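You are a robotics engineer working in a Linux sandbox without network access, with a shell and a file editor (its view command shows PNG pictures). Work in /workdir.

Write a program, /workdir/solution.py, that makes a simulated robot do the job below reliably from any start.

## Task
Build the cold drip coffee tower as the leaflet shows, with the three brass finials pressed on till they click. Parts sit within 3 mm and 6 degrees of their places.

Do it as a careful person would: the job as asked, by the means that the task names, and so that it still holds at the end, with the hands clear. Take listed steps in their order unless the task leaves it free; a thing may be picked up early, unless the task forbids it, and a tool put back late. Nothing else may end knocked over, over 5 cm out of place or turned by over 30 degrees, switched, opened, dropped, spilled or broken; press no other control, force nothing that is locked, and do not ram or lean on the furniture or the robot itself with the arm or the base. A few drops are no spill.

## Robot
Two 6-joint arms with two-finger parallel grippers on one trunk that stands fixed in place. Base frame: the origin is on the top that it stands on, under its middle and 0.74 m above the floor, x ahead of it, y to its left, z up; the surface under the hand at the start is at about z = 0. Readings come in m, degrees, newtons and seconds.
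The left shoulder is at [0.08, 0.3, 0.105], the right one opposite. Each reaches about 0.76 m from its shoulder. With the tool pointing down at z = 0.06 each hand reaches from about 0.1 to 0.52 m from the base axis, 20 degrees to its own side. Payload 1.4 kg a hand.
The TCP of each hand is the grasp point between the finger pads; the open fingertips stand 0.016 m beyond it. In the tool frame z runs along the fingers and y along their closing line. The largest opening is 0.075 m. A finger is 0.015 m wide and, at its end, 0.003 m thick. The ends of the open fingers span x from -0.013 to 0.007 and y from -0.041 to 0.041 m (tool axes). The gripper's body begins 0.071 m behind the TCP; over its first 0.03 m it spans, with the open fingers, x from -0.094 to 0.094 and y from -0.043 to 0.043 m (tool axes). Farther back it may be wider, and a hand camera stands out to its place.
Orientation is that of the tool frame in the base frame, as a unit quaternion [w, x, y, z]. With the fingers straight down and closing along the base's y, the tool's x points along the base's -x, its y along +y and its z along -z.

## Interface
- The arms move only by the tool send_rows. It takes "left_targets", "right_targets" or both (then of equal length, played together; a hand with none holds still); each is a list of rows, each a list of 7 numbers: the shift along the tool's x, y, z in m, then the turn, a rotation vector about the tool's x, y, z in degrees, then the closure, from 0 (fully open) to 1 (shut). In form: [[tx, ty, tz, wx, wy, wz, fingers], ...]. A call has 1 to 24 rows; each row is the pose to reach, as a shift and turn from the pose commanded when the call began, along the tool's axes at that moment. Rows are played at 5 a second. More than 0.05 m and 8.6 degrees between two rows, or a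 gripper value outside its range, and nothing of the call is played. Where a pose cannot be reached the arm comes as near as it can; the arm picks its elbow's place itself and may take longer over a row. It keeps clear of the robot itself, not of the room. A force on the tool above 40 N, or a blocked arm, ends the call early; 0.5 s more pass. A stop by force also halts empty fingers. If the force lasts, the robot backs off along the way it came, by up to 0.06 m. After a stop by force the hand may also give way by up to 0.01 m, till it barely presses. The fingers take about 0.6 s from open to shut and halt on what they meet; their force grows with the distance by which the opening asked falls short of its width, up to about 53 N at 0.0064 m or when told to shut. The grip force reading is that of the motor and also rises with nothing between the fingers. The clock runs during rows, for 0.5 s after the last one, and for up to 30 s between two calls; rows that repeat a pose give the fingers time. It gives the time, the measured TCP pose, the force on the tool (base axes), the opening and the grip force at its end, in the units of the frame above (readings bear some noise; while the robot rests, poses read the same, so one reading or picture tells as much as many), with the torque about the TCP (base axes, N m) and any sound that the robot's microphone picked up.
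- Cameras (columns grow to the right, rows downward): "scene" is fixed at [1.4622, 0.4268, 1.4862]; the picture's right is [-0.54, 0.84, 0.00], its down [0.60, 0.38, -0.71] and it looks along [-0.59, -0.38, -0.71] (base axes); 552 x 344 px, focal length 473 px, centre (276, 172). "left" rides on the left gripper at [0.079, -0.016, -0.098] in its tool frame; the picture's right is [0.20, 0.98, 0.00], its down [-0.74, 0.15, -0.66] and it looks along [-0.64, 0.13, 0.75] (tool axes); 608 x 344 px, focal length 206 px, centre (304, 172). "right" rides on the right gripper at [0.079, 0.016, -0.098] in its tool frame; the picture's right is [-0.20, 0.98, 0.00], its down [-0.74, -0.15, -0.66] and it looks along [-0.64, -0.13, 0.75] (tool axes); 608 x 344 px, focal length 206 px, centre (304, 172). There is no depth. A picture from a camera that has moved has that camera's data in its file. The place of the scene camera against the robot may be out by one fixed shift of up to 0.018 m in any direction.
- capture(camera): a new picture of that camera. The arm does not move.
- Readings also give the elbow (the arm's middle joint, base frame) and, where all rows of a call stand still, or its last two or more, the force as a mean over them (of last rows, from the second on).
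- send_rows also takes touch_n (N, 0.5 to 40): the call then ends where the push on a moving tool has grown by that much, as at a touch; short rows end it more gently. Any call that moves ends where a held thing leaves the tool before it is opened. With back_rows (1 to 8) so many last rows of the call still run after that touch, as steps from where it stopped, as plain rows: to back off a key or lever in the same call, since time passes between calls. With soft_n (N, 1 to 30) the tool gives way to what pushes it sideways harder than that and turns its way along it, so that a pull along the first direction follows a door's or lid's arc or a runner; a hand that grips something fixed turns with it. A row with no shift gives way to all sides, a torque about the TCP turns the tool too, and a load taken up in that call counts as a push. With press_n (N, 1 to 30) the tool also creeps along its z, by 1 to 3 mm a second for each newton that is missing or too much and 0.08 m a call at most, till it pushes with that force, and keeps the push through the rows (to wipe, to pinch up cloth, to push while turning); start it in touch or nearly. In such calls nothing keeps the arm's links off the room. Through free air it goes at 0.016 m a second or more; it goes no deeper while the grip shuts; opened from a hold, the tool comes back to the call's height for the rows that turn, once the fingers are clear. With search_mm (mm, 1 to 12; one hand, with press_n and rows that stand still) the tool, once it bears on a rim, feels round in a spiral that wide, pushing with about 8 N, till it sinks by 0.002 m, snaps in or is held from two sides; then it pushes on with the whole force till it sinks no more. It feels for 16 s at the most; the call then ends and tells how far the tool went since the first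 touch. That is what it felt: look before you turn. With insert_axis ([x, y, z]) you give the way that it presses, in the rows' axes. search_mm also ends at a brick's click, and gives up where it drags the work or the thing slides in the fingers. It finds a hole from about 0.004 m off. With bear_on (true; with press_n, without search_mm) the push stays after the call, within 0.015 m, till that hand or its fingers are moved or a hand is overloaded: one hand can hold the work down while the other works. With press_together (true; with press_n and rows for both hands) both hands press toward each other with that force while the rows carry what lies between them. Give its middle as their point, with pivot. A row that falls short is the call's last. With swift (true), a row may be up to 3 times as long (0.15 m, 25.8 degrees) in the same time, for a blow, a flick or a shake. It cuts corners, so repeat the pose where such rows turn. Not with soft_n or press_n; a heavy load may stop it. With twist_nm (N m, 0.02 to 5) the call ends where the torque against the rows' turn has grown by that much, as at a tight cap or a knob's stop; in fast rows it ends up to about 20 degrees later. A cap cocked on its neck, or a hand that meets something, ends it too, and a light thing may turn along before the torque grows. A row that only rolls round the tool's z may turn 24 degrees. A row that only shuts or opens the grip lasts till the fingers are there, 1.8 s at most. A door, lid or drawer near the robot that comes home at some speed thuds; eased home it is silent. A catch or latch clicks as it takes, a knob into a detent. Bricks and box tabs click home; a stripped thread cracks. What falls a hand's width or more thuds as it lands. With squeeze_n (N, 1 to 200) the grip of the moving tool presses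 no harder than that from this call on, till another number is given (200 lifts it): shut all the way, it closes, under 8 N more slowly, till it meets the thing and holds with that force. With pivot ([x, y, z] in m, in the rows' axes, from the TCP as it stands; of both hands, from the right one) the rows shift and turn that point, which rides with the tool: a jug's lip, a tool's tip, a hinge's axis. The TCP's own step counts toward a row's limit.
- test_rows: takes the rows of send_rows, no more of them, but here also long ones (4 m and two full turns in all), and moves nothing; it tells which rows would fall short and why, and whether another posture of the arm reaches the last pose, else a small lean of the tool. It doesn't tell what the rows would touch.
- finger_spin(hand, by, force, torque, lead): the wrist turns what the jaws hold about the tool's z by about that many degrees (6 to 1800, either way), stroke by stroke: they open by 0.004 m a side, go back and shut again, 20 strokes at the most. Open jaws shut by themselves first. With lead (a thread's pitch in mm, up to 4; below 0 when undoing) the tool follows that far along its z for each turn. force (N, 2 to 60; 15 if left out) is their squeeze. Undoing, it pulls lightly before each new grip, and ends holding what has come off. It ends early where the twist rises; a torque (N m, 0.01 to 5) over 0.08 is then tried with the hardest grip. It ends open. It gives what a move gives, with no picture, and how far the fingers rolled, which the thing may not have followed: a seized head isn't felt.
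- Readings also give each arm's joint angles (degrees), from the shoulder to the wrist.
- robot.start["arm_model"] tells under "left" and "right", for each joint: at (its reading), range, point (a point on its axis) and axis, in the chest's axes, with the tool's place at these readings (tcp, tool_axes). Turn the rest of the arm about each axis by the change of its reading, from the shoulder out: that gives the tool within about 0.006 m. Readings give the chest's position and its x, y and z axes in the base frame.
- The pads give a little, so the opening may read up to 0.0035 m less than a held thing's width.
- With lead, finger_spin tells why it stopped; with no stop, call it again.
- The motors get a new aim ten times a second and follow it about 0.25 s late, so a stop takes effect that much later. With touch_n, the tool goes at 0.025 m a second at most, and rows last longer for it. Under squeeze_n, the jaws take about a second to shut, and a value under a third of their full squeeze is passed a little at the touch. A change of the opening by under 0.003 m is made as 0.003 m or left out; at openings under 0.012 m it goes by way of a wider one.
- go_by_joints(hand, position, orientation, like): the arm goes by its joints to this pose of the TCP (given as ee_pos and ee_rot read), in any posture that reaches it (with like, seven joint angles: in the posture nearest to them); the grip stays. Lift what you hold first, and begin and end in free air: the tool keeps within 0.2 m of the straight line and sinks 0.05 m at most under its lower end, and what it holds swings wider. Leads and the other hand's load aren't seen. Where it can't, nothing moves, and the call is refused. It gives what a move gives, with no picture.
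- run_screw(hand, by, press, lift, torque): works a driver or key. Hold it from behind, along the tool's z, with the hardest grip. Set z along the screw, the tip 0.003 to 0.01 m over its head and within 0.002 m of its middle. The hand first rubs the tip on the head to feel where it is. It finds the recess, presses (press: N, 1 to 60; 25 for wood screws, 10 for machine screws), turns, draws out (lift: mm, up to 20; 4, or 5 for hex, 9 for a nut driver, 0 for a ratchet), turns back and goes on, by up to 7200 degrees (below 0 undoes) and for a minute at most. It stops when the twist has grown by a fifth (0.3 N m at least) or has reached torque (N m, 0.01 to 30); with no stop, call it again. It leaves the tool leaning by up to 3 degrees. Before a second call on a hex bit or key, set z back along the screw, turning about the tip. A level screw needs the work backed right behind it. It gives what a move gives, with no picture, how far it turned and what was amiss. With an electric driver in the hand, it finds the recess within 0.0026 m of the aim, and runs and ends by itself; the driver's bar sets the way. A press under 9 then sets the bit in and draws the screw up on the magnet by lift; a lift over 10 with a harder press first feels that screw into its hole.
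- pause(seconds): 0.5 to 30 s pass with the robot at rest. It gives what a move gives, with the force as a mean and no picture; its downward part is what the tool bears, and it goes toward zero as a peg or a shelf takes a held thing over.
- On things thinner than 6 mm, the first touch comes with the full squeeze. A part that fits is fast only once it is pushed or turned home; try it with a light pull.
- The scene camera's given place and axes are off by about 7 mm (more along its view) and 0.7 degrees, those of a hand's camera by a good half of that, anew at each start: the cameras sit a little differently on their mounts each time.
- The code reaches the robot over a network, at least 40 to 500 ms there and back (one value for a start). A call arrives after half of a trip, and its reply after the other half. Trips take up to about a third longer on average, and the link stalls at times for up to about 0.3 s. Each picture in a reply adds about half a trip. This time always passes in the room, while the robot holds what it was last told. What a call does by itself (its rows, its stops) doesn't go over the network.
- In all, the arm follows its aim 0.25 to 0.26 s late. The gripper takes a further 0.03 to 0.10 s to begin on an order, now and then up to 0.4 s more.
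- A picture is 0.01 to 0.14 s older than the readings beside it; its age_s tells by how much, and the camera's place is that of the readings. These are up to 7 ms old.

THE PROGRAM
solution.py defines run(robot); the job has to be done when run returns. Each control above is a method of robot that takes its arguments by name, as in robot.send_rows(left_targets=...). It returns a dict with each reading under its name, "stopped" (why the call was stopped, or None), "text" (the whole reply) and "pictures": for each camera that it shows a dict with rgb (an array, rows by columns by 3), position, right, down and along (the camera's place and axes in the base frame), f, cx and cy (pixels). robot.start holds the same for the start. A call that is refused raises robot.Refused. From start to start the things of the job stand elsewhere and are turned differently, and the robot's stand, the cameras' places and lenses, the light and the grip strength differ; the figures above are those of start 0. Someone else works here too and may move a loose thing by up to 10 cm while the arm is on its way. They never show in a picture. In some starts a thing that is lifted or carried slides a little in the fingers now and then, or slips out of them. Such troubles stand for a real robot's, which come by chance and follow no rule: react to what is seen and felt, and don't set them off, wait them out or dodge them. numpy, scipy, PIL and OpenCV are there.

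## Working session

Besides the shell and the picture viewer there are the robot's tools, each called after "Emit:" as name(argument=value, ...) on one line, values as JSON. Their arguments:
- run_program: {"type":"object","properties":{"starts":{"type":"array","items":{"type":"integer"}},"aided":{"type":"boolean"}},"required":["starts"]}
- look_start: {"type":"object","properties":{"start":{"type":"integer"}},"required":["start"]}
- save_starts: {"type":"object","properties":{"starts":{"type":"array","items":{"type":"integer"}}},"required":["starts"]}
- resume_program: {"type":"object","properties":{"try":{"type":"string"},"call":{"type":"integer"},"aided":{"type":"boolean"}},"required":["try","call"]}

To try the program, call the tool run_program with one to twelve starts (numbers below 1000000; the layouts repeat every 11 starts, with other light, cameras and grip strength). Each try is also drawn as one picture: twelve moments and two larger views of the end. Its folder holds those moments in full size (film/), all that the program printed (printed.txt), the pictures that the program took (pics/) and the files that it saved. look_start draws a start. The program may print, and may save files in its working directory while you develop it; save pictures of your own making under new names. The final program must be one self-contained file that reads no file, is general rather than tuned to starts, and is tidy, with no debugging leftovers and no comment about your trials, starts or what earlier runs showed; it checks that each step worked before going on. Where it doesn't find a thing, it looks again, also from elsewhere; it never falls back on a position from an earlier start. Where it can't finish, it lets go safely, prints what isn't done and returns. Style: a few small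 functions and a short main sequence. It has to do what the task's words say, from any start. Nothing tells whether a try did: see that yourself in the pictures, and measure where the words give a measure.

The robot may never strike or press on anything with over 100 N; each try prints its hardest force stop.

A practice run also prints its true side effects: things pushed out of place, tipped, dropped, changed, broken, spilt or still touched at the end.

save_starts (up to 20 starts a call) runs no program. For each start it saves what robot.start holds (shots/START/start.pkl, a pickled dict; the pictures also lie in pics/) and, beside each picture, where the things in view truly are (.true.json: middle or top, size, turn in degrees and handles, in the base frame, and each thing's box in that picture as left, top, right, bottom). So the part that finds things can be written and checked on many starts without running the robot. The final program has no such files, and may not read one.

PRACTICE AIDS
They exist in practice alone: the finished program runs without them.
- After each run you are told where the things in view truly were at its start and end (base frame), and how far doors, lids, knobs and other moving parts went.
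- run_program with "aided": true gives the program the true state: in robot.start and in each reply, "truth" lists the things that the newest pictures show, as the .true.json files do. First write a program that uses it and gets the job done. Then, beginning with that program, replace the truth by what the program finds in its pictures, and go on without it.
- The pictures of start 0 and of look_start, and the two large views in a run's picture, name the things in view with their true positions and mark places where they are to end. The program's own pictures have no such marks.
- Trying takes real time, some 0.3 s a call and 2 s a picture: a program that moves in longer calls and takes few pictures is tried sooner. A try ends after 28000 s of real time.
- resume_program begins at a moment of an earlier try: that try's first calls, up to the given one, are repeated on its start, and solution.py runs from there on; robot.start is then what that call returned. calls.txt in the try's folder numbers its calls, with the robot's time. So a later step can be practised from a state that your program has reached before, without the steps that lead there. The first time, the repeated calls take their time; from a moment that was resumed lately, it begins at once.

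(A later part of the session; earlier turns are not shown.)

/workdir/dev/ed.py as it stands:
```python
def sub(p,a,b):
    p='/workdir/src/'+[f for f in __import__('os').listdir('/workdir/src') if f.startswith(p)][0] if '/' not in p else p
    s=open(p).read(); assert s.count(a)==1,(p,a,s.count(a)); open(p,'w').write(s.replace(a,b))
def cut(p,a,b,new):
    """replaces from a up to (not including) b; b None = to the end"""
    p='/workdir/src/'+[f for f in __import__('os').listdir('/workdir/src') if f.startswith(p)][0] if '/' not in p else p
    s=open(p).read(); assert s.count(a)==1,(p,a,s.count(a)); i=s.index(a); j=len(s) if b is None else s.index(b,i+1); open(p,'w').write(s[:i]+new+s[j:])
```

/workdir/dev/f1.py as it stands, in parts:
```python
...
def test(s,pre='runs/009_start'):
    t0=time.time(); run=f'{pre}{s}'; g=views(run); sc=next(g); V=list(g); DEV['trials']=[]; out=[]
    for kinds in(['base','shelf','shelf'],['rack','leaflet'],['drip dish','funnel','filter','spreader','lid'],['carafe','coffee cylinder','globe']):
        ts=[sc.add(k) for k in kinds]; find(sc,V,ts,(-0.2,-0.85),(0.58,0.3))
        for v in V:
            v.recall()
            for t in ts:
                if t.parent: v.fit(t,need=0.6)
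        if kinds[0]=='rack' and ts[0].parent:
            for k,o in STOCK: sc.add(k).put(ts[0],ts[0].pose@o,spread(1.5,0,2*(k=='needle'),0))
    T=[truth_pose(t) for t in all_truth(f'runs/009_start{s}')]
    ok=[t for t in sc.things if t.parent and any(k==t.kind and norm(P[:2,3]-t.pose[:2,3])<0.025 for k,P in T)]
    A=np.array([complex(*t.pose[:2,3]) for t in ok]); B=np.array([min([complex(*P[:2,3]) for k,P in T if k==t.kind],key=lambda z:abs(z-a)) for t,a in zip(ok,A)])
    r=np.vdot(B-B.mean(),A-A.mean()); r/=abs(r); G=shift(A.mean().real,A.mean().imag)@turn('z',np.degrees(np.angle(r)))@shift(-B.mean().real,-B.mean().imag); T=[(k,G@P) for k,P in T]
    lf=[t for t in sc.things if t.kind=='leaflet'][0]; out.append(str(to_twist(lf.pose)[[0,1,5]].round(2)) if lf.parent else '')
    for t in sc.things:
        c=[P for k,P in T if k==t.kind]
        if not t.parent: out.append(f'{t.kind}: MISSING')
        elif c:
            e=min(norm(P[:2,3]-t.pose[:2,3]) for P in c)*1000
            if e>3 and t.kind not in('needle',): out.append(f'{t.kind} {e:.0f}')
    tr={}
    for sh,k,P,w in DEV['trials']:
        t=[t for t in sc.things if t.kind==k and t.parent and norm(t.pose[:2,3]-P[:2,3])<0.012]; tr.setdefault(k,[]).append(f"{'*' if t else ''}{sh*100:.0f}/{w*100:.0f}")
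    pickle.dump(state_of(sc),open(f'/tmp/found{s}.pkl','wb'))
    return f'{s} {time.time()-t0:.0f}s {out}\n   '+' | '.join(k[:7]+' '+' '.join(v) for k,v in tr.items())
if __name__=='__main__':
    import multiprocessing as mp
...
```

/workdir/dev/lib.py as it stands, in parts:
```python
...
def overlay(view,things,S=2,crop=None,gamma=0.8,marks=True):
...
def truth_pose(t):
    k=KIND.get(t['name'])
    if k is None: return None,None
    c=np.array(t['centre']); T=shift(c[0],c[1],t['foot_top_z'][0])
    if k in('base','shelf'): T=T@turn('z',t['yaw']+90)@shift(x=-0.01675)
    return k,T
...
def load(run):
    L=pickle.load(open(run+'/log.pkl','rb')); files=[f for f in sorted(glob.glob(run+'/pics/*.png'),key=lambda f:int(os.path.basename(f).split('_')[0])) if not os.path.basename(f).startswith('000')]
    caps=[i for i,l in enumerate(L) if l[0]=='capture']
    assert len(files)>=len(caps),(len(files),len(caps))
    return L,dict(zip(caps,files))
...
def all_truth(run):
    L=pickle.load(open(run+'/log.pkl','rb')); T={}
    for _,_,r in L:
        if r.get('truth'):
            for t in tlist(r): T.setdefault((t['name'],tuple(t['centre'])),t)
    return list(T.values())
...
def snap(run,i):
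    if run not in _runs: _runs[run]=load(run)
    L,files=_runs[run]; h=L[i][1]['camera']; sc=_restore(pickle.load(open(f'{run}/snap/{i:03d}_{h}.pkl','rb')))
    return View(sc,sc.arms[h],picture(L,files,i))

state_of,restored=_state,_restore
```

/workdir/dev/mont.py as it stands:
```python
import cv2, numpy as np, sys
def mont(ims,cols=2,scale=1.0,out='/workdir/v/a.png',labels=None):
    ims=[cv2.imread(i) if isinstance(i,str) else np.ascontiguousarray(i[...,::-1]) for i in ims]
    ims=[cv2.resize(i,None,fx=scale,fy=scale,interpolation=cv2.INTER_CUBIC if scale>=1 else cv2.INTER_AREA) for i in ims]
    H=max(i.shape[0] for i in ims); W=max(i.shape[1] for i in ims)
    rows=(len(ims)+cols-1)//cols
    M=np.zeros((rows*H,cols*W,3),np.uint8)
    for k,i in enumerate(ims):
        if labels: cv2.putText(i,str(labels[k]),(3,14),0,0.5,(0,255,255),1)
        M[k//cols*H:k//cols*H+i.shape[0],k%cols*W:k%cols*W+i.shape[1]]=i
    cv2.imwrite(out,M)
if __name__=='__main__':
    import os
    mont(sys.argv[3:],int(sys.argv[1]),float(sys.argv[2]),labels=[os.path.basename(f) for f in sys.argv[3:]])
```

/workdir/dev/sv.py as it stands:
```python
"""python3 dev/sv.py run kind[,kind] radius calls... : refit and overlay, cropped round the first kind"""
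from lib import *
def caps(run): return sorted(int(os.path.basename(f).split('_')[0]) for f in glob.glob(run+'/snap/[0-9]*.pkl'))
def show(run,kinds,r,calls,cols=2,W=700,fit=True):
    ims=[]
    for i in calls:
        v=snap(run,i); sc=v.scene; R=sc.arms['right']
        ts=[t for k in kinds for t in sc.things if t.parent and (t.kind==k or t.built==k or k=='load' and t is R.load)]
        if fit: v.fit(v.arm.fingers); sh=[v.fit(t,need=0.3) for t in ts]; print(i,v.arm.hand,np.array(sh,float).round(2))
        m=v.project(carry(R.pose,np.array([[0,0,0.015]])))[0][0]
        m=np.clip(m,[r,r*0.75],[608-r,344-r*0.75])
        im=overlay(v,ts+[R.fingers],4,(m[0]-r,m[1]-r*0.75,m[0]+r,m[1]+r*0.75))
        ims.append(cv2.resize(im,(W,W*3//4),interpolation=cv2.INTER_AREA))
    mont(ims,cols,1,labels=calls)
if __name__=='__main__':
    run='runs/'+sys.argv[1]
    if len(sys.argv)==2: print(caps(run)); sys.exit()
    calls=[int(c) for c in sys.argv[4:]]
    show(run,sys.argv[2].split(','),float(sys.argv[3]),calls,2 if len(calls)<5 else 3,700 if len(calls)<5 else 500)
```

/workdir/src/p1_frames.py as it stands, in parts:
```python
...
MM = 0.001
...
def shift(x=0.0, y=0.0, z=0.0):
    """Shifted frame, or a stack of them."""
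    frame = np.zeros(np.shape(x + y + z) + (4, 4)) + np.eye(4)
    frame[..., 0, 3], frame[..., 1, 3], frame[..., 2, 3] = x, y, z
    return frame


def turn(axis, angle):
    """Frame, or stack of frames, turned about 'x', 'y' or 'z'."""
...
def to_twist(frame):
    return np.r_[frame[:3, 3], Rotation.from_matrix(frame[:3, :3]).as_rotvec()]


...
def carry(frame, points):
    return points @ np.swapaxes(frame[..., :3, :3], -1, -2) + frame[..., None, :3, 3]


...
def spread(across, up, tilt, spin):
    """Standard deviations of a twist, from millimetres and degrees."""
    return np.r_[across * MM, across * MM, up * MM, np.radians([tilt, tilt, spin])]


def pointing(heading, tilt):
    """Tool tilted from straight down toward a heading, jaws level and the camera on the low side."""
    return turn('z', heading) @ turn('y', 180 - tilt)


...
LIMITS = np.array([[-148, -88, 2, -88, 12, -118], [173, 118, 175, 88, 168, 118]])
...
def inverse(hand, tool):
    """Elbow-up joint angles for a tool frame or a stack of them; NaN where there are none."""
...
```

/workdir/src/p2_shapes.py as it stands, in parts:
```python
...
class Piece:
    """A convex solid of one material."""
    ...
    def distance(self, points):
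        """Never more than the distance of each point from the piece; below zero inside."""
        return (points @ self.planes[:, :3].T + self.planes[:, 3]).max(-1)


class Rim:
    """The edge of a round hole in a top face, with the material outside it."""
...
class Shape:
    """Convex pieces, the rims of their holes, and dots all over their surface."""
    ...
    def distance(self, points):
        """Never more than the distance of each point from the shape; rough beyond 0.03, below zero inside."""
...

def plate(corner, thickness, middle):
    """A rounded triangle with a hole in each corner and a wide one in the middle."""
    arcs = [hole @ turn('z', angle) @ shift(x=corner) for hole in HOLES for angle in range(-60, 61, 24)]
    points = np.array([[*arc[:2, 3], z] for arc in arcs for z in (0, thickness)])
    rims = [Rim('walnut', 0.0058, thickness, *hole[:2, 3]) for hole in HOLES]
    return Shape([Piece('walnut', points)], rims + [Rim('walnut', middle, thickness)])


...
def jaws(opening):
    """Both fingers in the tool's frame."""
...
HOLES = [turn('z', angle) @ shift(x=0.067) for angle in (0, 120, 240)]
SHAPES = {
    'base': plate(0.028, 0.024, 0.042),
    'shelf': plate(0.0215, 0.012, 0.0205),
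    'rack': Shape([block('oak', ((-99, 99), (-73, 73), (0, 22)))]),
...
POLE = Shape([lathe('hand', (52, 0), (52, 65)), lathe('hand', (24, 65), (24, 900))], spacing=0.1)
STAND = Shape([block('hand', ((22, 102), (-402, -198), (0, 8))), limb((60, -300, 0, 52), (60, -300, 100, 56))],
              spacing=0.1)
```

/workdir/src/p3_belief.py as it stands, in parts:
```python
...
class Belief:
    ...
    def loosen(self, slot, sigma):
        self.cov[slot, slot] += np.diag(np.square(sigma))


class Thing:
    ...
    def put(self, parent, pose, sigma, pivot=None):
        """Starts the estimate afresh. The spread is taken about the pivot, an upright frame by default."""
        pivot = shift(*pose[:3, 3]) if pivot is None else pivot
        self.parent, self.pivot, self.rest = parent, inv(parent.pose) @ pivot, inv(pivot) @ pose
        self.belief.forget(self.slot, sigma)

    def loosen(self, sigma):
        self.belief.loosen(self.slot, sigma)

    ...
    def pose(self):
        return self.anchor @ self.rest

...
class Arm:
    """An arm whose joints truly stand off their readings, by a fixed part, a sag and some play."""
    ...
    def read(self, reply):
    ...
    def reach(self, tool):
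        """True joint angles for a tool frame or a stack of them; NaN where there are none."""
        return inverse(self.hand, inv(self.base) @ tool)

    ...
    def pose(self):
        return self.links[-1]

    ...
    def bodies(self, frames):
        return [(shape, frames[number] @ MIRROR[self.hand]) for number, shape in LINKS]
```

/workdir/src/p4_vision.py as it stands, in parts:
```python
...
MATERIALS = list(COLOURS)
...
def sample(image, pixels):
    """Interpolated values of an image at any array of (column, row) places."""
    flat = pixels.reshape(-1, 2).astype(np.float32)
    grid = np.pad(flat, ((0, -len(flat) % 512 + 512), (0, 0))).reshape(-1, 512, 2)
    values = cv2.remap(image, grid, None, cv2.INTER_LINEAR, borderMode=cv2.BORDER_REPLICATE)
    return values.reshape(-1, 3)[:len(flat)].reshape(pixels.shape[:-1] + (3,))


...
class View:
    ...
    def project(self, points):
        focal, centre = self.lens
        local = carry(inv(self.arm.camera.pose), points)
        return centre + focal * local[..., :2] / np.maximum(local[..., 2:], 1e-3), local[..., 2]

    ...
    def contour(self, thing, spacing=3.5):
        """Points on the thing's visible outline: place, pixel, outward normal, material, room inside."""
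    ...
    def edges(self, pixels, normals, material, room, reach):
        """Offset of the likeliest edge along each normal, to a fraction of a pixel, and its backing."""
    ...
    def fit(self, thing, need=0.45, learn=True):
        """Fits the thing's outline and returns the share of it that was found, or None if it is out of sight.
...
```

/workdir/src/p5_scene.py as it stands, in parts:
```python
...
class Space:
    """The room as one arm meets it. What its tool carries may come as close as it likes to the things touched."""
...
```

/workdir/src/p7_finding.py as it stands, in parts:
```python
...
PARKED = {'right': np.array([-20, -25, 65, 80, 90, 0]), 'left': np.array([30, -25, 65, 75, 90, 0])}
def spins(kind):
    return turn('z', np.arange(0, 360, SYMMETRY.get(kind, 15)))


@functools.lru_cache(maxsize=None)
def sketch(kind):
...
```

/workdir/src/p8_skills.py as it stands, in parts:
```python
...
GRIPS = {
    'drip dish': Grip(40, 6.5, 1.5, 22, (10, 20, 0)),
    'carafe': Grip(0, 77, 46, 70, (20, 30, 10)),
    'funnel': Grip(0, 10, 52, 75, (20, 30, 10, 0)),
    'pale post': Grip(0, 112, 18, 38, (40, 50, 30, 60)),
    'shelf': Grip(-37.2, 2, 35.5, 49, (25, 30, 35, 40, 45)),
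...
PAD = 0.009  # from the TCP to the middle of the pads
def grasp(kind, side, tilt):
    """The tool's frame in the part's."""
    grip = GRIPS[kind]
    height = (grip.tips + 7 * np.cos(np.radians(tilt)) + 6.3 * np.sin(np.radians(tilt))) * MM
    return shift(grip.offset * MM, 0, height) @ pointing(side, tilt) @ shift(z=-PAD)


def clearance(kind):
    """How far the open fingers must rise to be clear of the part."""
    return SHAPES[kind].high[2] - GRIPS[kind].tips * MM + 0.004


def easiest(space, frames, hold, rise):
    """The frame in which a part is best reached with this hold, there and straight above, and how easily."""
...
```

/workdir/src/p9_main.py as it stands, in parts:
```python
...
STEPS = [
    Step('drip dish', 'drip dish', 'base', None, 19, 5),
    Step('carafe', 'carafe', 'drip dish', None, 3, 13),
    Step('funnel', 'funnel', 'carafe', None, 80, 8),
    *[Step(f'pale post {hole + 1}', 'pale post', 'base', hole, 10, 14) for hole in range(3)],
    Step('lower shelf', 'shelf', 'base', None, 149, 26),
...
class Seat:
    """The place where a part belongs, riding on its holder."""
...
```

View /workdir/runs/017_start3/film.png

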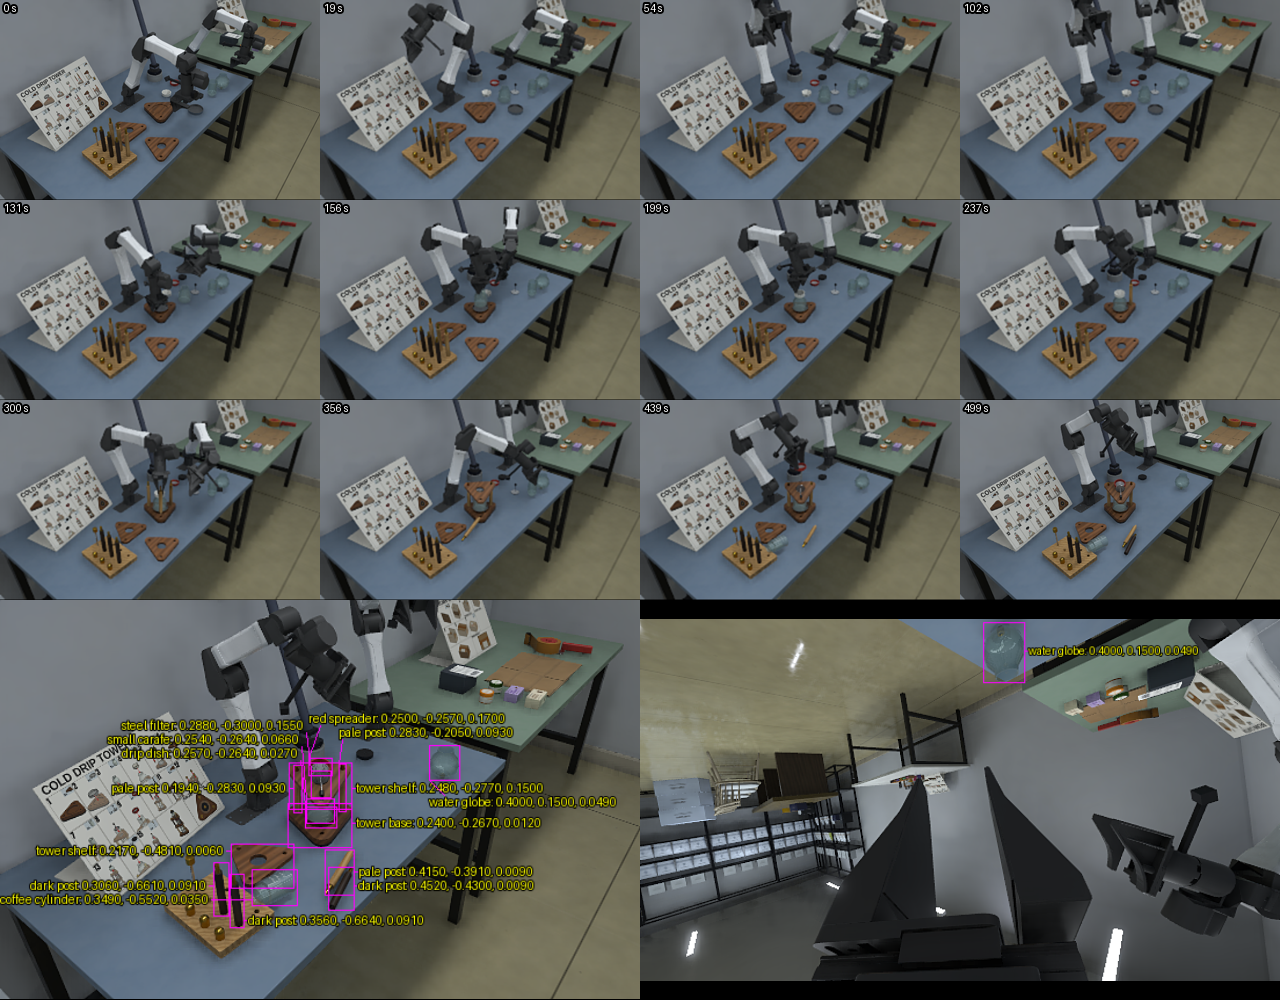

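```bash
cd /workdir; export OMP_NUM_THREADS=1; python3 dev/sv.py 017_start3 base,load 300 183 184 186 187
```

```text
183 right [ nan 0.61]
184 left [0.51 0.82]
186 right [ nan 0.69]
187 left [0.51 0.82]
```

View /workdir/v/a.png

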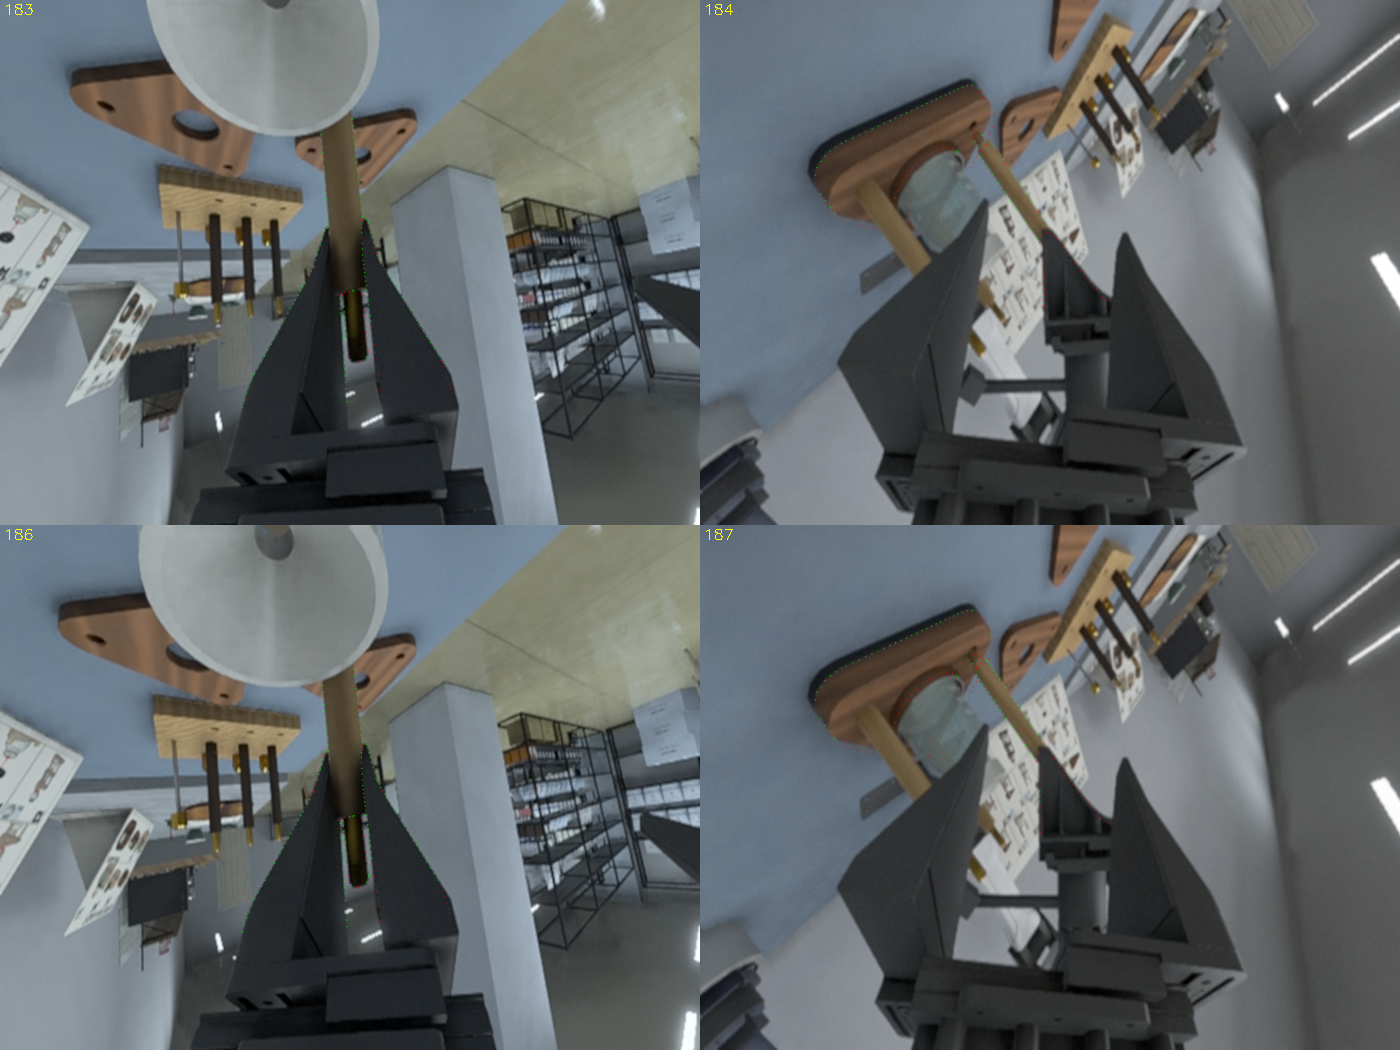

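```bash
cd /workdir; export OMP_NUM_THREADS=1; cat > /tmp/a.py <<'EOF'
import sys; sys.path.insert(0,'/workdir/dev')
from lib import *
L=pickle.load(open('runs/017_start5/log.pkl','rb'))
for i in (38,39,40,69,70):
    n,kw,r=L[i]; print(i,list(kw),len(list(kw.values())[0]),r['left_joint angles'],r['left_ee_pos'],r['left_elbow'],'|',r['right_joint angles'],r['right_ee_pos'],r['right_elbow'],r['left_ft_force'],r['right_ft_force'])
print(L[70][2]['text'][:600])
sc=restored(pickle.load(open('runs/017_start5/snap/068_right.pkl','rb')))
for i in (40,70):
    for a in sc.arms.values(): a.read(L[i][2])
    l,r=sc.arms['left'],sc.arms['right']
    print(to_twist(l.base),to_twist(r.base))
    for k,(s,p) in enumerate(l.bodies(l.links)+[(l.fingers.shape,l.pose)]):
        print(k,[round(float(s2.distance(carry(inv(p2)@p,s.dots)).min()),3) for s2,p2 in r.bodies(r.links)+[(r.fingers.shape,r.pose),(STAND,np.eye(4)),(POLE,np.eye(4))]], carry(p,s.middle[None])[0])
EOF
python3 /tmp/a.py; ls runs/017_start5/film
```

```text
38 ['right_targets'] 14 [29.1, -25.2, 0.0, 66.0, 74.7, 88.9, -0.1] [0.2511, 0.1901, 0.4249] [-0.0209, 0.345, 0.344] | [0.0, -14.3, 0.0, 130.6, 52.3, 82.9, -43.1] [0.2777, -0.3091, 0.0619] [0.015, -0.3, 0.3611] [0.2, 0.0, -0.1] [1.5, 0.5, 0.0]
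39 ['left_targets'] 24 [136.0, -18.5, 0.0, 72.6, 43.2, 121.6, 38.8] [-0.1286, 0.0294, 0.4847] [0.1061, 0.3441, 0.3548] | [0.0, -14.3, 0.0, 130.6, 52.3, 82.8, -43.1] [0.2775, -0.3091, 0.0618] [0.015, -0.3, 0.3611] [-1.0, 0.7, 2.6] [0.2, 0.3, -0.5]
40 ['left_targets'] 9 [136.0, -18.5, 0.0, 72.6, 43.2, 121.6, 38.8] [-0.1286, 0.0294, 0.4846] [0.1061, 0.3441, 0.3548] | [0.0, -14.3, 0.0, 130.6, 52.3, 82.8, -43.1] [0.2775, -0.3091, 0.0617] [0.015, -0.3, 0.3611] [-1.1, 1.4, 2.1] [0.1, -0.5, -0.4]
69 ['right_targets'] 19 [2.0, -7.8, 0.0, 81.2, 70.0, 29.0, 7.1] [0.3107, 0.1431, 0.3476] [0.0441, 0.301, 0.3669] | [9.4, -29.3, 0.0, 120.9, 67.6, 98.1, 24.8] [0.2439, -0.2747, 0.1484] [-0.048, -0.318, 0.335] [-0.2, 0.0, -0.3] [1.3, 0.3, -1.6]
70 ['left_targets'] 17 [53.9, 27.1, 0.0, 71.0, -30.0, 17.2, 53.0] [0.2091, -0.1911, 0.3735] [0.1428, 0.1871, 0.3399] | [9.3, -29.3, 0.0, 121.0, 67.7, 98.1, 24.8] [0.2434, -0.2752, 0.1481] [-0.048, -0.318, 0.335] [0.6, 0.7, 0.3] [-0.1, 0.1, -0.9]
time_s: 176.2
left_ee_pos: [0.2091, -0.1911, 0.3735]
left_ee_rot: [-0.13, -0.495, -0.447, 0.734]
left_ft_force: [0.6, 0.7, 0.3]
left_ft_torque: [-0.02, 0.02, -0.01]
left_opening: 0.075
left_grip_force: 0.1
left_joint angles: [53.9, 27.1, 0.0, 71.0, -30.0, 17.2, 53.0]
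left_elbow: [0.1428, 0.1871, 0.3399]
left hand out of reach, approached as far as the arm can: row 13 (row 13: the arm would meet the other arm; short by 0.032 m and 5.0 degrees)
right_ee_pos: [0.2434, -0.2752, 0.1481]
right_ee_rot: [0.192, 0.145, 0.971, -0.015]
right_ft_force: [-0.1, 0.1, -0.9]
right_ft_torque: [0.0, -0.01, 0.0]

[-0.0075  0.002  -0.005   0.0023 -0.0038  0.    ] [ 0.0097  0.0014 -0.0019  0.0087 -0.0164  0.    ]
0 [0.489, 0.52, 0.539, 0.511, 0.555, 0.548, 0.437, 0.187] [0.067  0.3161 0.2264]
1 [0.463, 0.454, 0.539, 0.56, 0.614, 0.622, 0.533, 0.137] [0.0376 0.2884 0.447 ]
2 [0.42, 0.415, 0.524, 0.555, 0.614, 0.662, 0.504, 0.086] [-0.0504  0.2046  0.5707]
3 [0.333, 0.322, 0.437, 0.479, 0.537, 0.592, 0.411, 0.031] [-0.0833  0.1462  0.5334]
4 [0.409, 0.413, 0.529, 0.562, 0.616, 0.668, 0.462, 0.096] [-0.1441  0.148   0.4705]
5 [0.279, 0.289, 0.437, 0.47, 0.522, 0.58, 0.384, 0.03] [-0.1155  0.0414  0.5142]
[-0.0075  0.002  -0.005   0.0023 -0.0038  0.    ] [ 0.0097  0.0014 -0.0019  0.0087 -0.0164  0.    ]
0 [0.405, 0.376, 0.378, 0.34, 0.341, 0.4, 0.375, 0.113] [0.099  0.2358 0.218 ]
1 [0.305, 0.171, 0.159, 0.158, 0.196, 0.227, 0.277, 0.105] [0.2068 0.085  0.3476]
2 [0.303, 0.14, 0.108, 0.128, 0.177, 0.211, 0.276, 0.187] [ 0.2935 -0.0359  0.4041]
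3 [0.236, 0.056, 0.03, 0.04, 0.082, 0.132, 0.234, 0.152] [ 0.2981 -0.1016  0.3952]
4 [0.215, 0.125, 0.109, 0.104, 0.126, 0.159, 0.186, 0.142] [ 0.2391 -0.0888  0.3318]
5 [0.181, 0.02, 0.007, 0.024, 0.065, 0.131, 0.216, 0.15] [ 0.2256 -0.186   0.3985]
00_0s.png
01_13s.png
02_27s.png
03_40s.png
04_51s.png
05_67s.png
06_101s.png
07_114s.png
08_127s.png
09_142s.png
10_160s.png
11_176s.png
```

View /workdir/runs/017_start5/film.png

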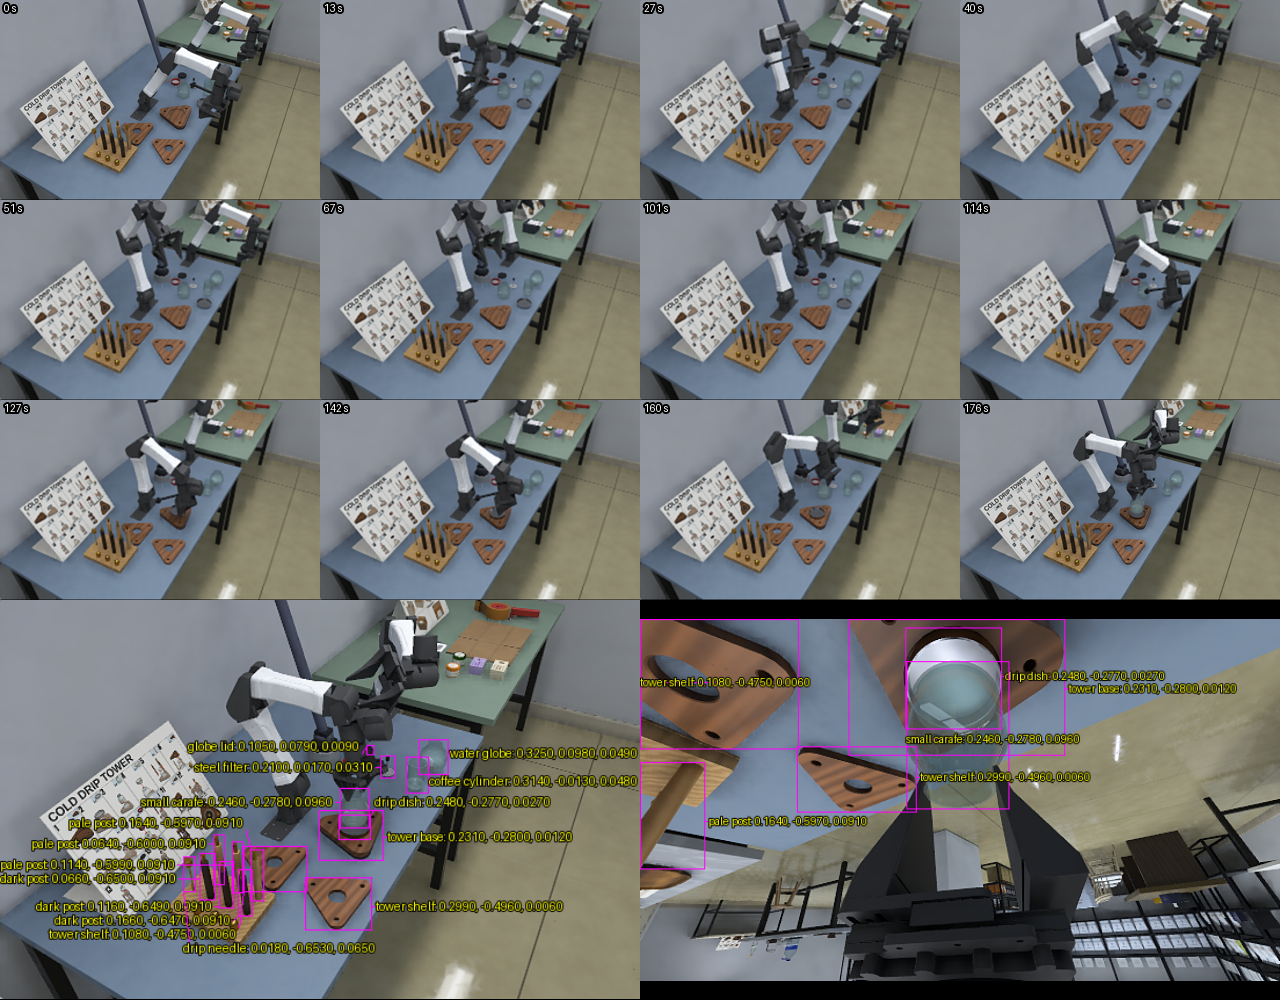

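```bash
cd /workdir; export OMP_NUM_THREADS=1 OPENBLAS_NUM_THREADS=1; ls /tmp/found*; cat > dev/reach.py <<'EOF'
from lib import *
def layout(s):
    sc=restored(pickle.load(open(f'/tmp/found{s}.pkl','rb'))); sc.safe_height=0.115
    for t in sc.things:
        if t.kind=='base': t.built='base'
    a=sc.arms['left']; a.read({'left_joint angles':np.insert(PARKED['left'],2,0),'left_opening':0.01})
    return sc
def test(s):
    sc=layout(s); arm=sc.arms['right']; out={}
    for step in STEPS:
        holder=next(t for t in sc.things if t.built==step.on); seat=Seat(holder,step); grip=GRIPS[step.kind]
        parts=[t for t in sc.things if t.kind==step.kind and not t.built]
        fingers=[(jaws(grip.opening*MM),np.eye(4))]; row=[]
        if step.name.split()[0] in sys.argv[1] or sys.argv[1]=='all':
          for tilt in TILTS:
            best=(-9,-9)
            for side in (90,-90)[:1+bool(grip.offset)]:
                hold=grasp(step.kind,side,tilt)
                pl,_=easiest(Space(sc,arm,[holder],fingers),seat.pose@spins(step.kind),hold,max(step.depth*MM,clearance(step.kind))+0.015)
                pk=max([easiest(Space(sc,arm,[p,p.parent],fingers),p.pose@spins(step.kind),hold,clearance(step.kind)+0.015)[0] for p in parts if p.parent] or [9])
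                best=max(best,(pk,pl),key=min)
            row.append(best)
          out[step.name]=np.array(row)
        p=parts[0]; p.put(holder,seat.pose,np.zeros(6)); p.built=step.name
    return out
TILTS=list(range(0,91,10))
if __name__=='__main__':
    import multiprocessing as mp
    with mp.Pool(2) as p: R=p.map(test,range(11))
    pickle.dump(R,open('/tmp/reach.pkl','wb'))
    print(' '*22,*[f'{t:9d}' for t in TILTS])
    for k in R[0]:
        A=np.array([r[k] for r in R]); m=A.min(2)
        print(f'{k:16s} {m.max(1).min():5.2f}',*[f'{(A[:,i,0]>0.4).sum():3d}/{(A[:,i,1]>0.4).sum():2d}/{(m[:,i]>0.9).sum():2d}' for i in range(len(TILTS))])
EOF
time python3 dev/reach.py all
```

```text
/tmp/found0.pkl
/tmp/found1.pkl
/tmp/found10.pkl
/tmp/found2.pkl
/tmp/found3.pkl
/tmp/found4.pkl
/tmp/found5.pkl
/tmp/found6.pkl
/tmp/found7.pkl
/tmp/found8.pkl
/tmp/found9.pkl
                               0        10        20        30        40        50        60        70        80        90
drip dish        -0.15  10/10/10  10/10/10  10/10/10  10/10/10  10/10/10  10/10/10   0/ 0/ 0   0/ 0/ 0   0/ 0/ 0   0/ 0/ 0
carafe           -0.14  10/10/ 9  10/10/10  10/10/10  10/10/10  10/10/10  10/10/10  10/ 9/ 9  10/ 9/ 7   0/ 4/ 0   0/ 0/ 0
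funnel           -0.19  10/ 9/ 1  10/10/ 9   9/10/ 8   8/10/ 6   7/10/ 6   6/10/ 6   0/ 9/ 0   0/ 9/ 0   0/ 4/ 0   0/ 0/ 0
pale post 1      -0.10   0/ 0/ 0   1/ 3/ 0  10/10/ 1  10/10/10  10/10/10  10/10/10  10/10/10  10/10/ 9  10/ 8/ 1  10/ 2/ 0
pale post 2      -0.11   0/ 0/ 0   1/ 0/ 0   9/ 4/ 0  10/ 5/ 3  10/ 5/ 3  10/ 3/ 3  10/ 3/ 2  10/ 3/ 1  10/ 0/ 0  10/ 0/ 0
pale post 3      -0.15   0/ 0/ 0   0/ 3/ 0   8/ 8/ 8  10/10/10  10/10/10  10/10/ 9  10/ 9/ 9  10/ 9/ 8  10/ 8/ 4  10/ 2/ 0
lower shelf      -0.22  10/ 0/ 0  10/ 0/ 0  10/10/ 7  10/10/10  10/ 9/ 5   0/ 4/ 0   0/ 3/ 0   0/ 0/ 0   0/ 0/ 0   0/ 0/ 0
coffee cylinder  -0.20   2/ 0/ 0   3/ 0/ 0   8/ 0/ 0   8/ 3/ 1   9/10/ 9   9/10/ 9   9/ 9/ 8   9/ 9/ 7   0/ 8/ 0   0/ 4/ 0
filter           -0.34   9/ 0/ 0   6/ 0/ 0   9/ 0/ 0  10/ 0/ 0  10/ 4/ 1  10/10/ 8  10/ 9/ 6   1/ 9/ 0   1/ 8/ 0   1/ 4/ 0
spreader         -0.08  10/ 0/ 0   9/ 0/ 0   9/ 0/ 0  10/ 1/ 0  10/10/10  10/10/ 9   0/ 9/ 0   0/ 9/ 0   0/ 8/ 0   0/ 4/ 0
dark post 1      -0.03   0/ 0/ 0   0/ 0/ 0   6/ 0/ 0  10/ 0/ 0  10/ 8/ 1  10/10/ 0  10/10/ 2  10/ 9/ 3  10/ 8/ 1  10/ 3/ 0
dark post 2      -1.93   0/ 0/ 0   0/ 0/ 0   9/ 0/ 0  10/ 0/ 0  10/ 0/ 0  10/ 3/ 2  10/ 3/ 0  10/ 3/ 2  10/ 0/ 0  10/ 0/ 0
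dark post 3      -0.10   0/ 0/ 0   0/ 0/ 0   5/ 0/ 0  10/ 0/ 0  10/ 7/ 0  10/10/ 2  10/10/ 0  10/10/ 0  10/ 8/ 0  10/ 8/ 0
upper shelf      -2.78  10/ 0/ 0   7/ 0/ 0  10/ 0/ 0  10/ 0/ 0   6/ 1/ 0   0/ 5/ 0   0/ 5/ 0   0/ 0/ 0   0/ 0/ 0   0/ 0/ 0
finial 1         -0.10   2/ 0/ 0   0/ 0/ 0   2/ 0/ 0   7/ 0/ 0  10/ 0/ 0  10/10/10   0/10/ 0   0/10/ 0   0/10/ 0   0/ 0/ 0
finial 2         -2.43   8/ 0/ 0   6/ 0/ 0  10/ 0/ 0  10/ 0/ 0  10/ 0/ 0  10/ 3/ 2   0/ 3/ 0   0/ 3/ 0   0/ 0/ 0   0/ 0/ 0
finial 3         -0.19   2/ 0/ 0   0/ 0/ 0   3/ 0/ 0   7/ 0/ 0  10/ 0/ 0  10/10/10   0/10/ 0   0/10/ 0   0/ 8/ 0   0/ 3/ 0
globe            -2.16   0/ 0/ 0   0/ 0/ 0   0/ 0/ 0   0/ 0/ 0   0/ 0/ 0   9/ 0/ 0   9/ 7/ 4   9/ 8/ 4   9/ 8/ 3   0/ 4/ 0
lid              -1.50   0/ 0/ 0   0/ 0/ 0   0/ 0/ 0   0/ 0/ 0   0/ 0/ 0   8/ 0/ 0   0/ 7/ 0   0/ 8/ 0   0/ 8/ 0   0/ 4/ 0
needle           -9.00   0/ 0/ 0   0/ 0/ 0   0/ 0/ 0   0/ 0/ 0   0/ 0/ 0   0/ 0/ 0   0/ 0/ 0   0/ 0/ 0   9/ 4/ 0   9/ 4/ 0
real	0m17.331s
user	0m31.214s
sys	0m0.139s
```

```bash
cd /workdir; export OMP_NUM_THREADS=1 OPENBLAS_NUM_THREADS=1; cat > /tmp/a.py <<'EOF'
import sys; sys.path.insert(0,'/workdir/dev')
from lib import *
R=pickle.load(open('/tmp/reach.pkl','rb')); print([round(float(r['carafe'].min(1).max()),2) for r in R])
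for s in range(11):
    sc=restored(pickle.load(open(f'/tmp/found{s}.pkl','rb'))); b=[t for t in sc.things if t.kind=='base'][0]; l=[t for t in sc.things if t.kind=='leaflet'][0]
    T=[truth_pose(t)[1] for t in all_truth(f'runs/009_start{s}') if t['name']=='tower base'][0]
    print(s,T[:2,3].round(3),sorted(round(float(norm((T@h)[:2,3]-[0.06,-0.3])),3) for h in HOLES),sorted(round(float(norm((T@h)[:2,3]-[0.06,0.3])),3) for h in HOLES), l.parent and to_twist(l.pose)[[0,1,5]].round(2))
rs=np.arange(0.12,0.70,0.04); print('     ',*[f'{r:7.2f}' for r in rs])
for z in (0.02,0.13,0.2,0.24,0.27,0.30,0.33,0.37,0.40,0.43,0.52):
    row=[]
    for r in rs:
        t=np.arange(-10,100.); T=shift(0.06+r,-0.3,z)@pointing(0,t)@shift(z=-PAD); q=inverse('right',T)
        rd=q-Arm.OFFSET; h=np.nan_to_num(np.minimum(rd-LIMITS[0],LIMITS[1]-rd).min(-1),nan=-90); ok=(h>2)&(abs(q[:,0])<1)
        row.append(f'{t[ok].min():3.0f}-{t[ok].max():<3.0f}' if ok.any() else '   -   ')
    print(f'{z:5.2f}',*row)
EOF
python3 /tmp/a.py
```

```text
[-0.14, 1.16, 1.19, 1.19, 1.19, 1.17, 1.19, 1.2, 1.19, 1.18, 1.2]
0 [ 0.277 -0.223] [0.17, 0.249, 0.286] [0.53, 0.541, 0.632] [ 0.1  -0.51 -0.26]
1 [ 0.236 -0.275] [0.115, 0.203, 0.231] [0.566, 0.575, 0.668] None
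2 [ 0.315 -0.284] [0.189, 0.288, 0.3] [0.603, 0.61, 0.704] [-0.01 -0.58  0.09]
3 [ 0.256 -0.264] [0.133, 0.24, 0.241] [0.546, 0.591, 0.66] [ 0.01 -0.5   0.17]
4 [ 0.27  -0.289] [0.144, 0.245, 0.255] [0.587, 0.603, 0.692] [ 0.02 -0.69 -0.08]
5 [ 0.247 -0.277] [0.122, 0.227, 0.232] [0.556, 0.601, 0.669] None
6 [ 0.322 -0.273] [0.196, 0.299, 0.305] [0.592, 0.608, 0.697] [ 0.05 -0.63 -0.09]
7 [ 0.277 -0.214] [0.169, 0.258, 0.285] [0.515, 0.542, 0.623] [ 0.11 -0.6   0.  ]
8 [ 0.262 -0.265] [0.138, 0.241, 0.249] [0.554, 0.586, 0.664] [ 0.03 -0.6  -0.1 ]
9 [ 0.249 -0.282] [0.123, 0.228, 0.232] [0.567, 0.598, 0.677] [-0.07 -0.56 -0.23]
10 [ 0.324 -0.284] [0.197, 0.302, 0.305] [0.599, 0.621, 0.706] None
         0.12    0.16    0.20    0.24    0.28    0.32    0.36    0.40    0.44    0.48    0.52    0.56    0.60    0.64    0.68
 0.02 -10-42  -10-51  -10-56  -10-58  -10-62  -10-70  -10-78  -10-80   -4-82    5-85   14-88   23-92   31-96   40-99   49-99 
 0.13 -10-55  -10-64  -10-72  -10-84   -8-85   -4-89    0-97    4-96   10-97   17-98   25-99   33-99   41-99   49-99   58-99 
 0.20  20-55   12-75    9-83    8-95    8-99   10-99   13-99   16-99   21-99   27-99   35-99   42-99   49-99   57-99   65-99 
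 0.24  32-55   24-76   20-90   18-99   17-99   18-99   20-99   23-99   28-99   34-99   41-99   48-99   55-99   62-99   70-99 
 0.27  39-55   32-76   27-96   25-99   24-99   24-99   26-99   29-99   33-99   39-99   46-99   52-99   59-99   66-99   74-99 
 0.30  45-55   39-76   34-99   32-99   30-99   31-99   32-99   35-99   39-99   45-99   51-99   57-99   63-99   71-99   79-99 
 0.33  51-55   45-76   41-99   38-99   37-99   37-99   38-99   41-99   45-99   51-99   56-99   62-99   68-99   75-99   84-99 
 0.37    -     53-76   49-99   46-99   45-99   45-99   46-99   49-99   54-99   58-99   63-99   69-99   75-99   82-99   91-99 
 0.40    -     58-76   55-99   52-99   51-99   51-99   52-99   56-99   60-99   64-99   69-99   74-99   80-99   87-99   96-99 
 0.43    -     64-76   60-99   58-99   57-99   57-99   59-99   63-99   66-99   70-99   75-99   80-99   86-99   93-99     -   
 0.52    -       -     78-99   78-99   78-99   79-99   80-99   82-99   85-99   88-99   93-99   98-99     -       -       -   
```

```bash
cd /workdir; export OMP_NUM_THREADS=1; cat > /tmp/a.py <<'EOF'
import sys; sys.path.insert(0,'/workdir/dev')
from lib import *
ims=[]
for i,crop in ((184,(130,20,290,170)),(187,(130,20,290,170))):
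    v=snap('runs/017_start3',i); sc=v.scene; R=sc.arms['right']; b=[t for t in sc.things if t.kind=='base'][0]
    v.fit(b); v.fit(R.load)
    im=overlay(v,[b,R.load],5,None)
    for pc in b.shape.pieces+b.shape.rims:
        for p in v.project(carry(b.pose,pc.corners))[0]: cv2.circle(im,tuple(((p+0.5)*5).astype(int).tolist()),1,(255,255,0),-1)
    x0,y0,x1,y1=[5*c for c in crop]; ims.append(im[y0:y1,x0:x1])
mont(ims,2,1)
EOF
python3 /tmp/a.py
```

```text
(no output)
```

View /workdir/v/a.png

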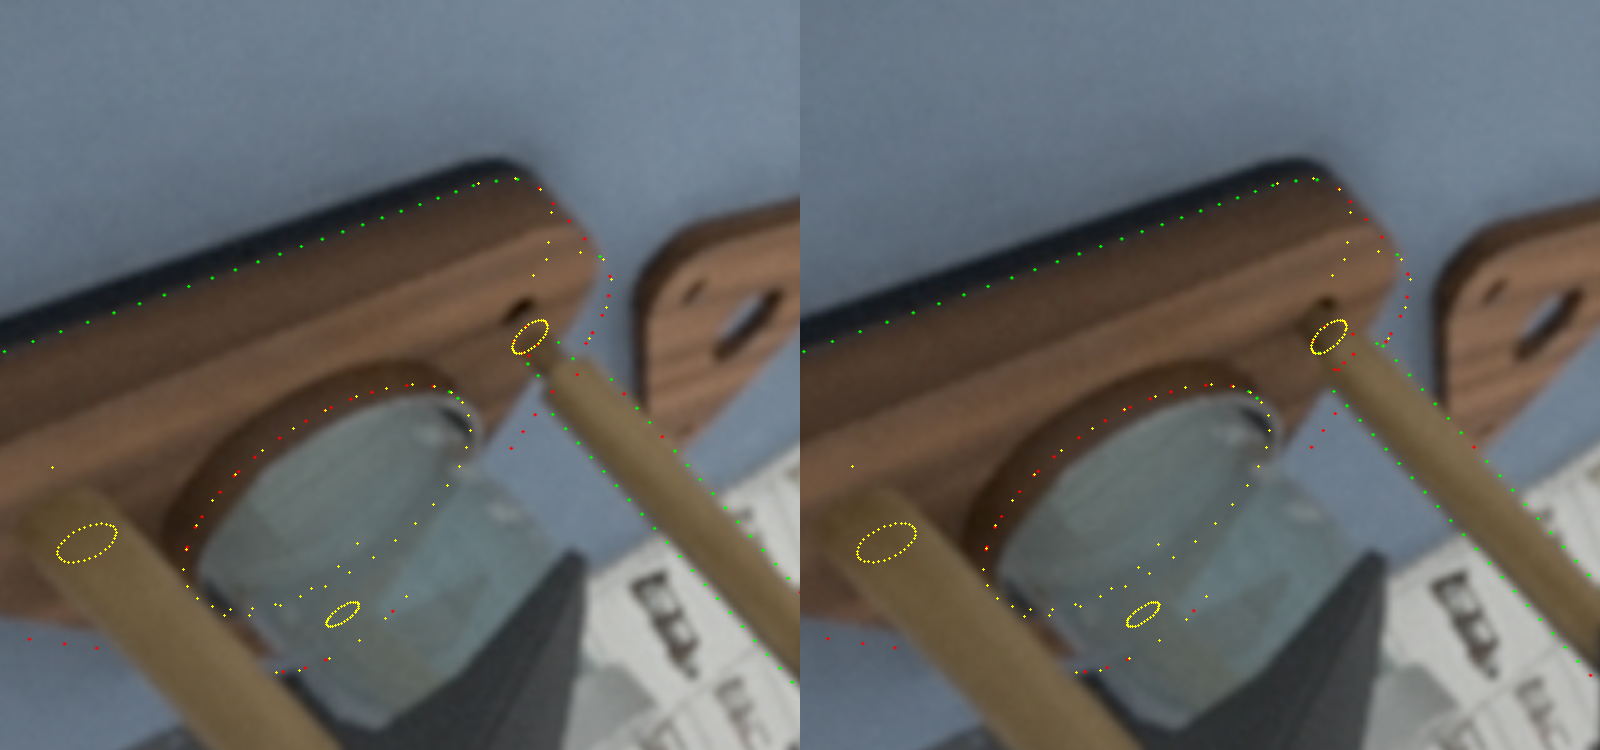

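```bash
cd /workdir; export OMP_NUM_THREADS=1; cat > /tmp/e.py <<'EOF'
import sys; sys.path.insert(0,'/workdir/dev')
from ed import *
cut('p2','def plate(','@functools','''def plate(corner, middle, *layers):
    """A rounded triangle with a hole in each corner and a wide one in the middle, in layers of material and heights."""
    arcs = [hole @ turn('z', angle) @ shift(x=corner) for hole in HOLES for angle in range(-60, 61, 24)]
    pieces = [Piece(material, np.array([[*arc[:2, 3], z] for arc in arcs for z in heights])) for material, *heights in layers]
    top = layers[-1][-1]
    return Shape(pieces, [Rim('walnut', 0.0058, top, *hole[:2, 3]) for hole in HOLES] + [Rim('walnut', middle, top)])


''')
sub('p2',"plate(0.028, 0.024, 0.042)","plate(0.028, 0.042, ('rubber', 0, 0.006), ('walnut', 0.006, 0.024))")
sub('p2',"plate(0.0215, 0.012, 0.0205)","plate(0.0215, 0.0205, ('walnut', 0, 0.012))")
sub('p4',"""    'hand':""","""    'rubber': ((0.03, -0.02, -1.2), (0.08, 0.08, 0.45)),
    'hand':""")
EOF
python3 /tmp/e.py; cat > /tmp/a.py <<'EOF'
import sys; sys.path.insert(0,'/workdir/dev')
from lib import *
ims=[]
for run,i in (('017_start3',184),('017_start3',131),('017_start3',155),('017_start3',42),('017_start3',101),('017_start3',154)):
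    try: v=snap('runs/'+run,i)
    except Exception as e: print(i,e); continue
    sc=v.scene; R=sc.arms['right']; b=[t for t in sc.things if t.kind=='base'][0]
    sc.belief.loosen(v.arm.camera.slot,spread(4,4,0.5,0.5))
    print(i,v.fit(b,need=0.2),v.fit(b,need=0.2))
    P,uv,n,m,room=v.contour(b); off,bk=v.edges(uv,n,m,room,1.5)
    k=m==MATERIALS.index('rubber')
    if k.any(): print('  rubber',np.median(sample(v.colour,uv[k]-2*n[k]),0),np.median(off[k]),np.median(off[~k]))
    im=overlay(v,[b],4,None); c=v.project(b.pose[None,:3,3])[0][0]; c=np.clip(c,[100,70],[508,274])
    ims.append(cv2.resize(im[int(c[1]-70)*4:int(c[1]+70)*4,int(c[0]-100)*4:int(c[0]+100)*4],(800,560)))
mont(ims,2,1)
EOF
python3 /tmp/a.py
```

```text
184 0.8938053097345132 0.9026548672566371
  rubber [-0.0042  0.0431 -1.3188] -0.3600828503594159 -0.5119915677909994
131 0.8761061946902655 0.8859649122807017
  rubber [ 0.0084  0.0484 -1.5999] -0.42714456938731643 -0.46671137402498764
155 0.8706896551724138 0.865546218487395
  rubber [-0.0005  0.0481 -1.498 ] -0.5356947600232551 -0.6689499742313788
42 'camera'
101 0.7876712328767124 0.7891156462585034
  rubber [ 0.0448  0.0358 -1.5889] -0.27655879534894495 -0.321713241406534
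154 0.7272727272727273 0.7377049180327869
  rubber [ 0.0938 -0.0389 -1.0625] -0.47387348205860297 -0.3684712251945681
```

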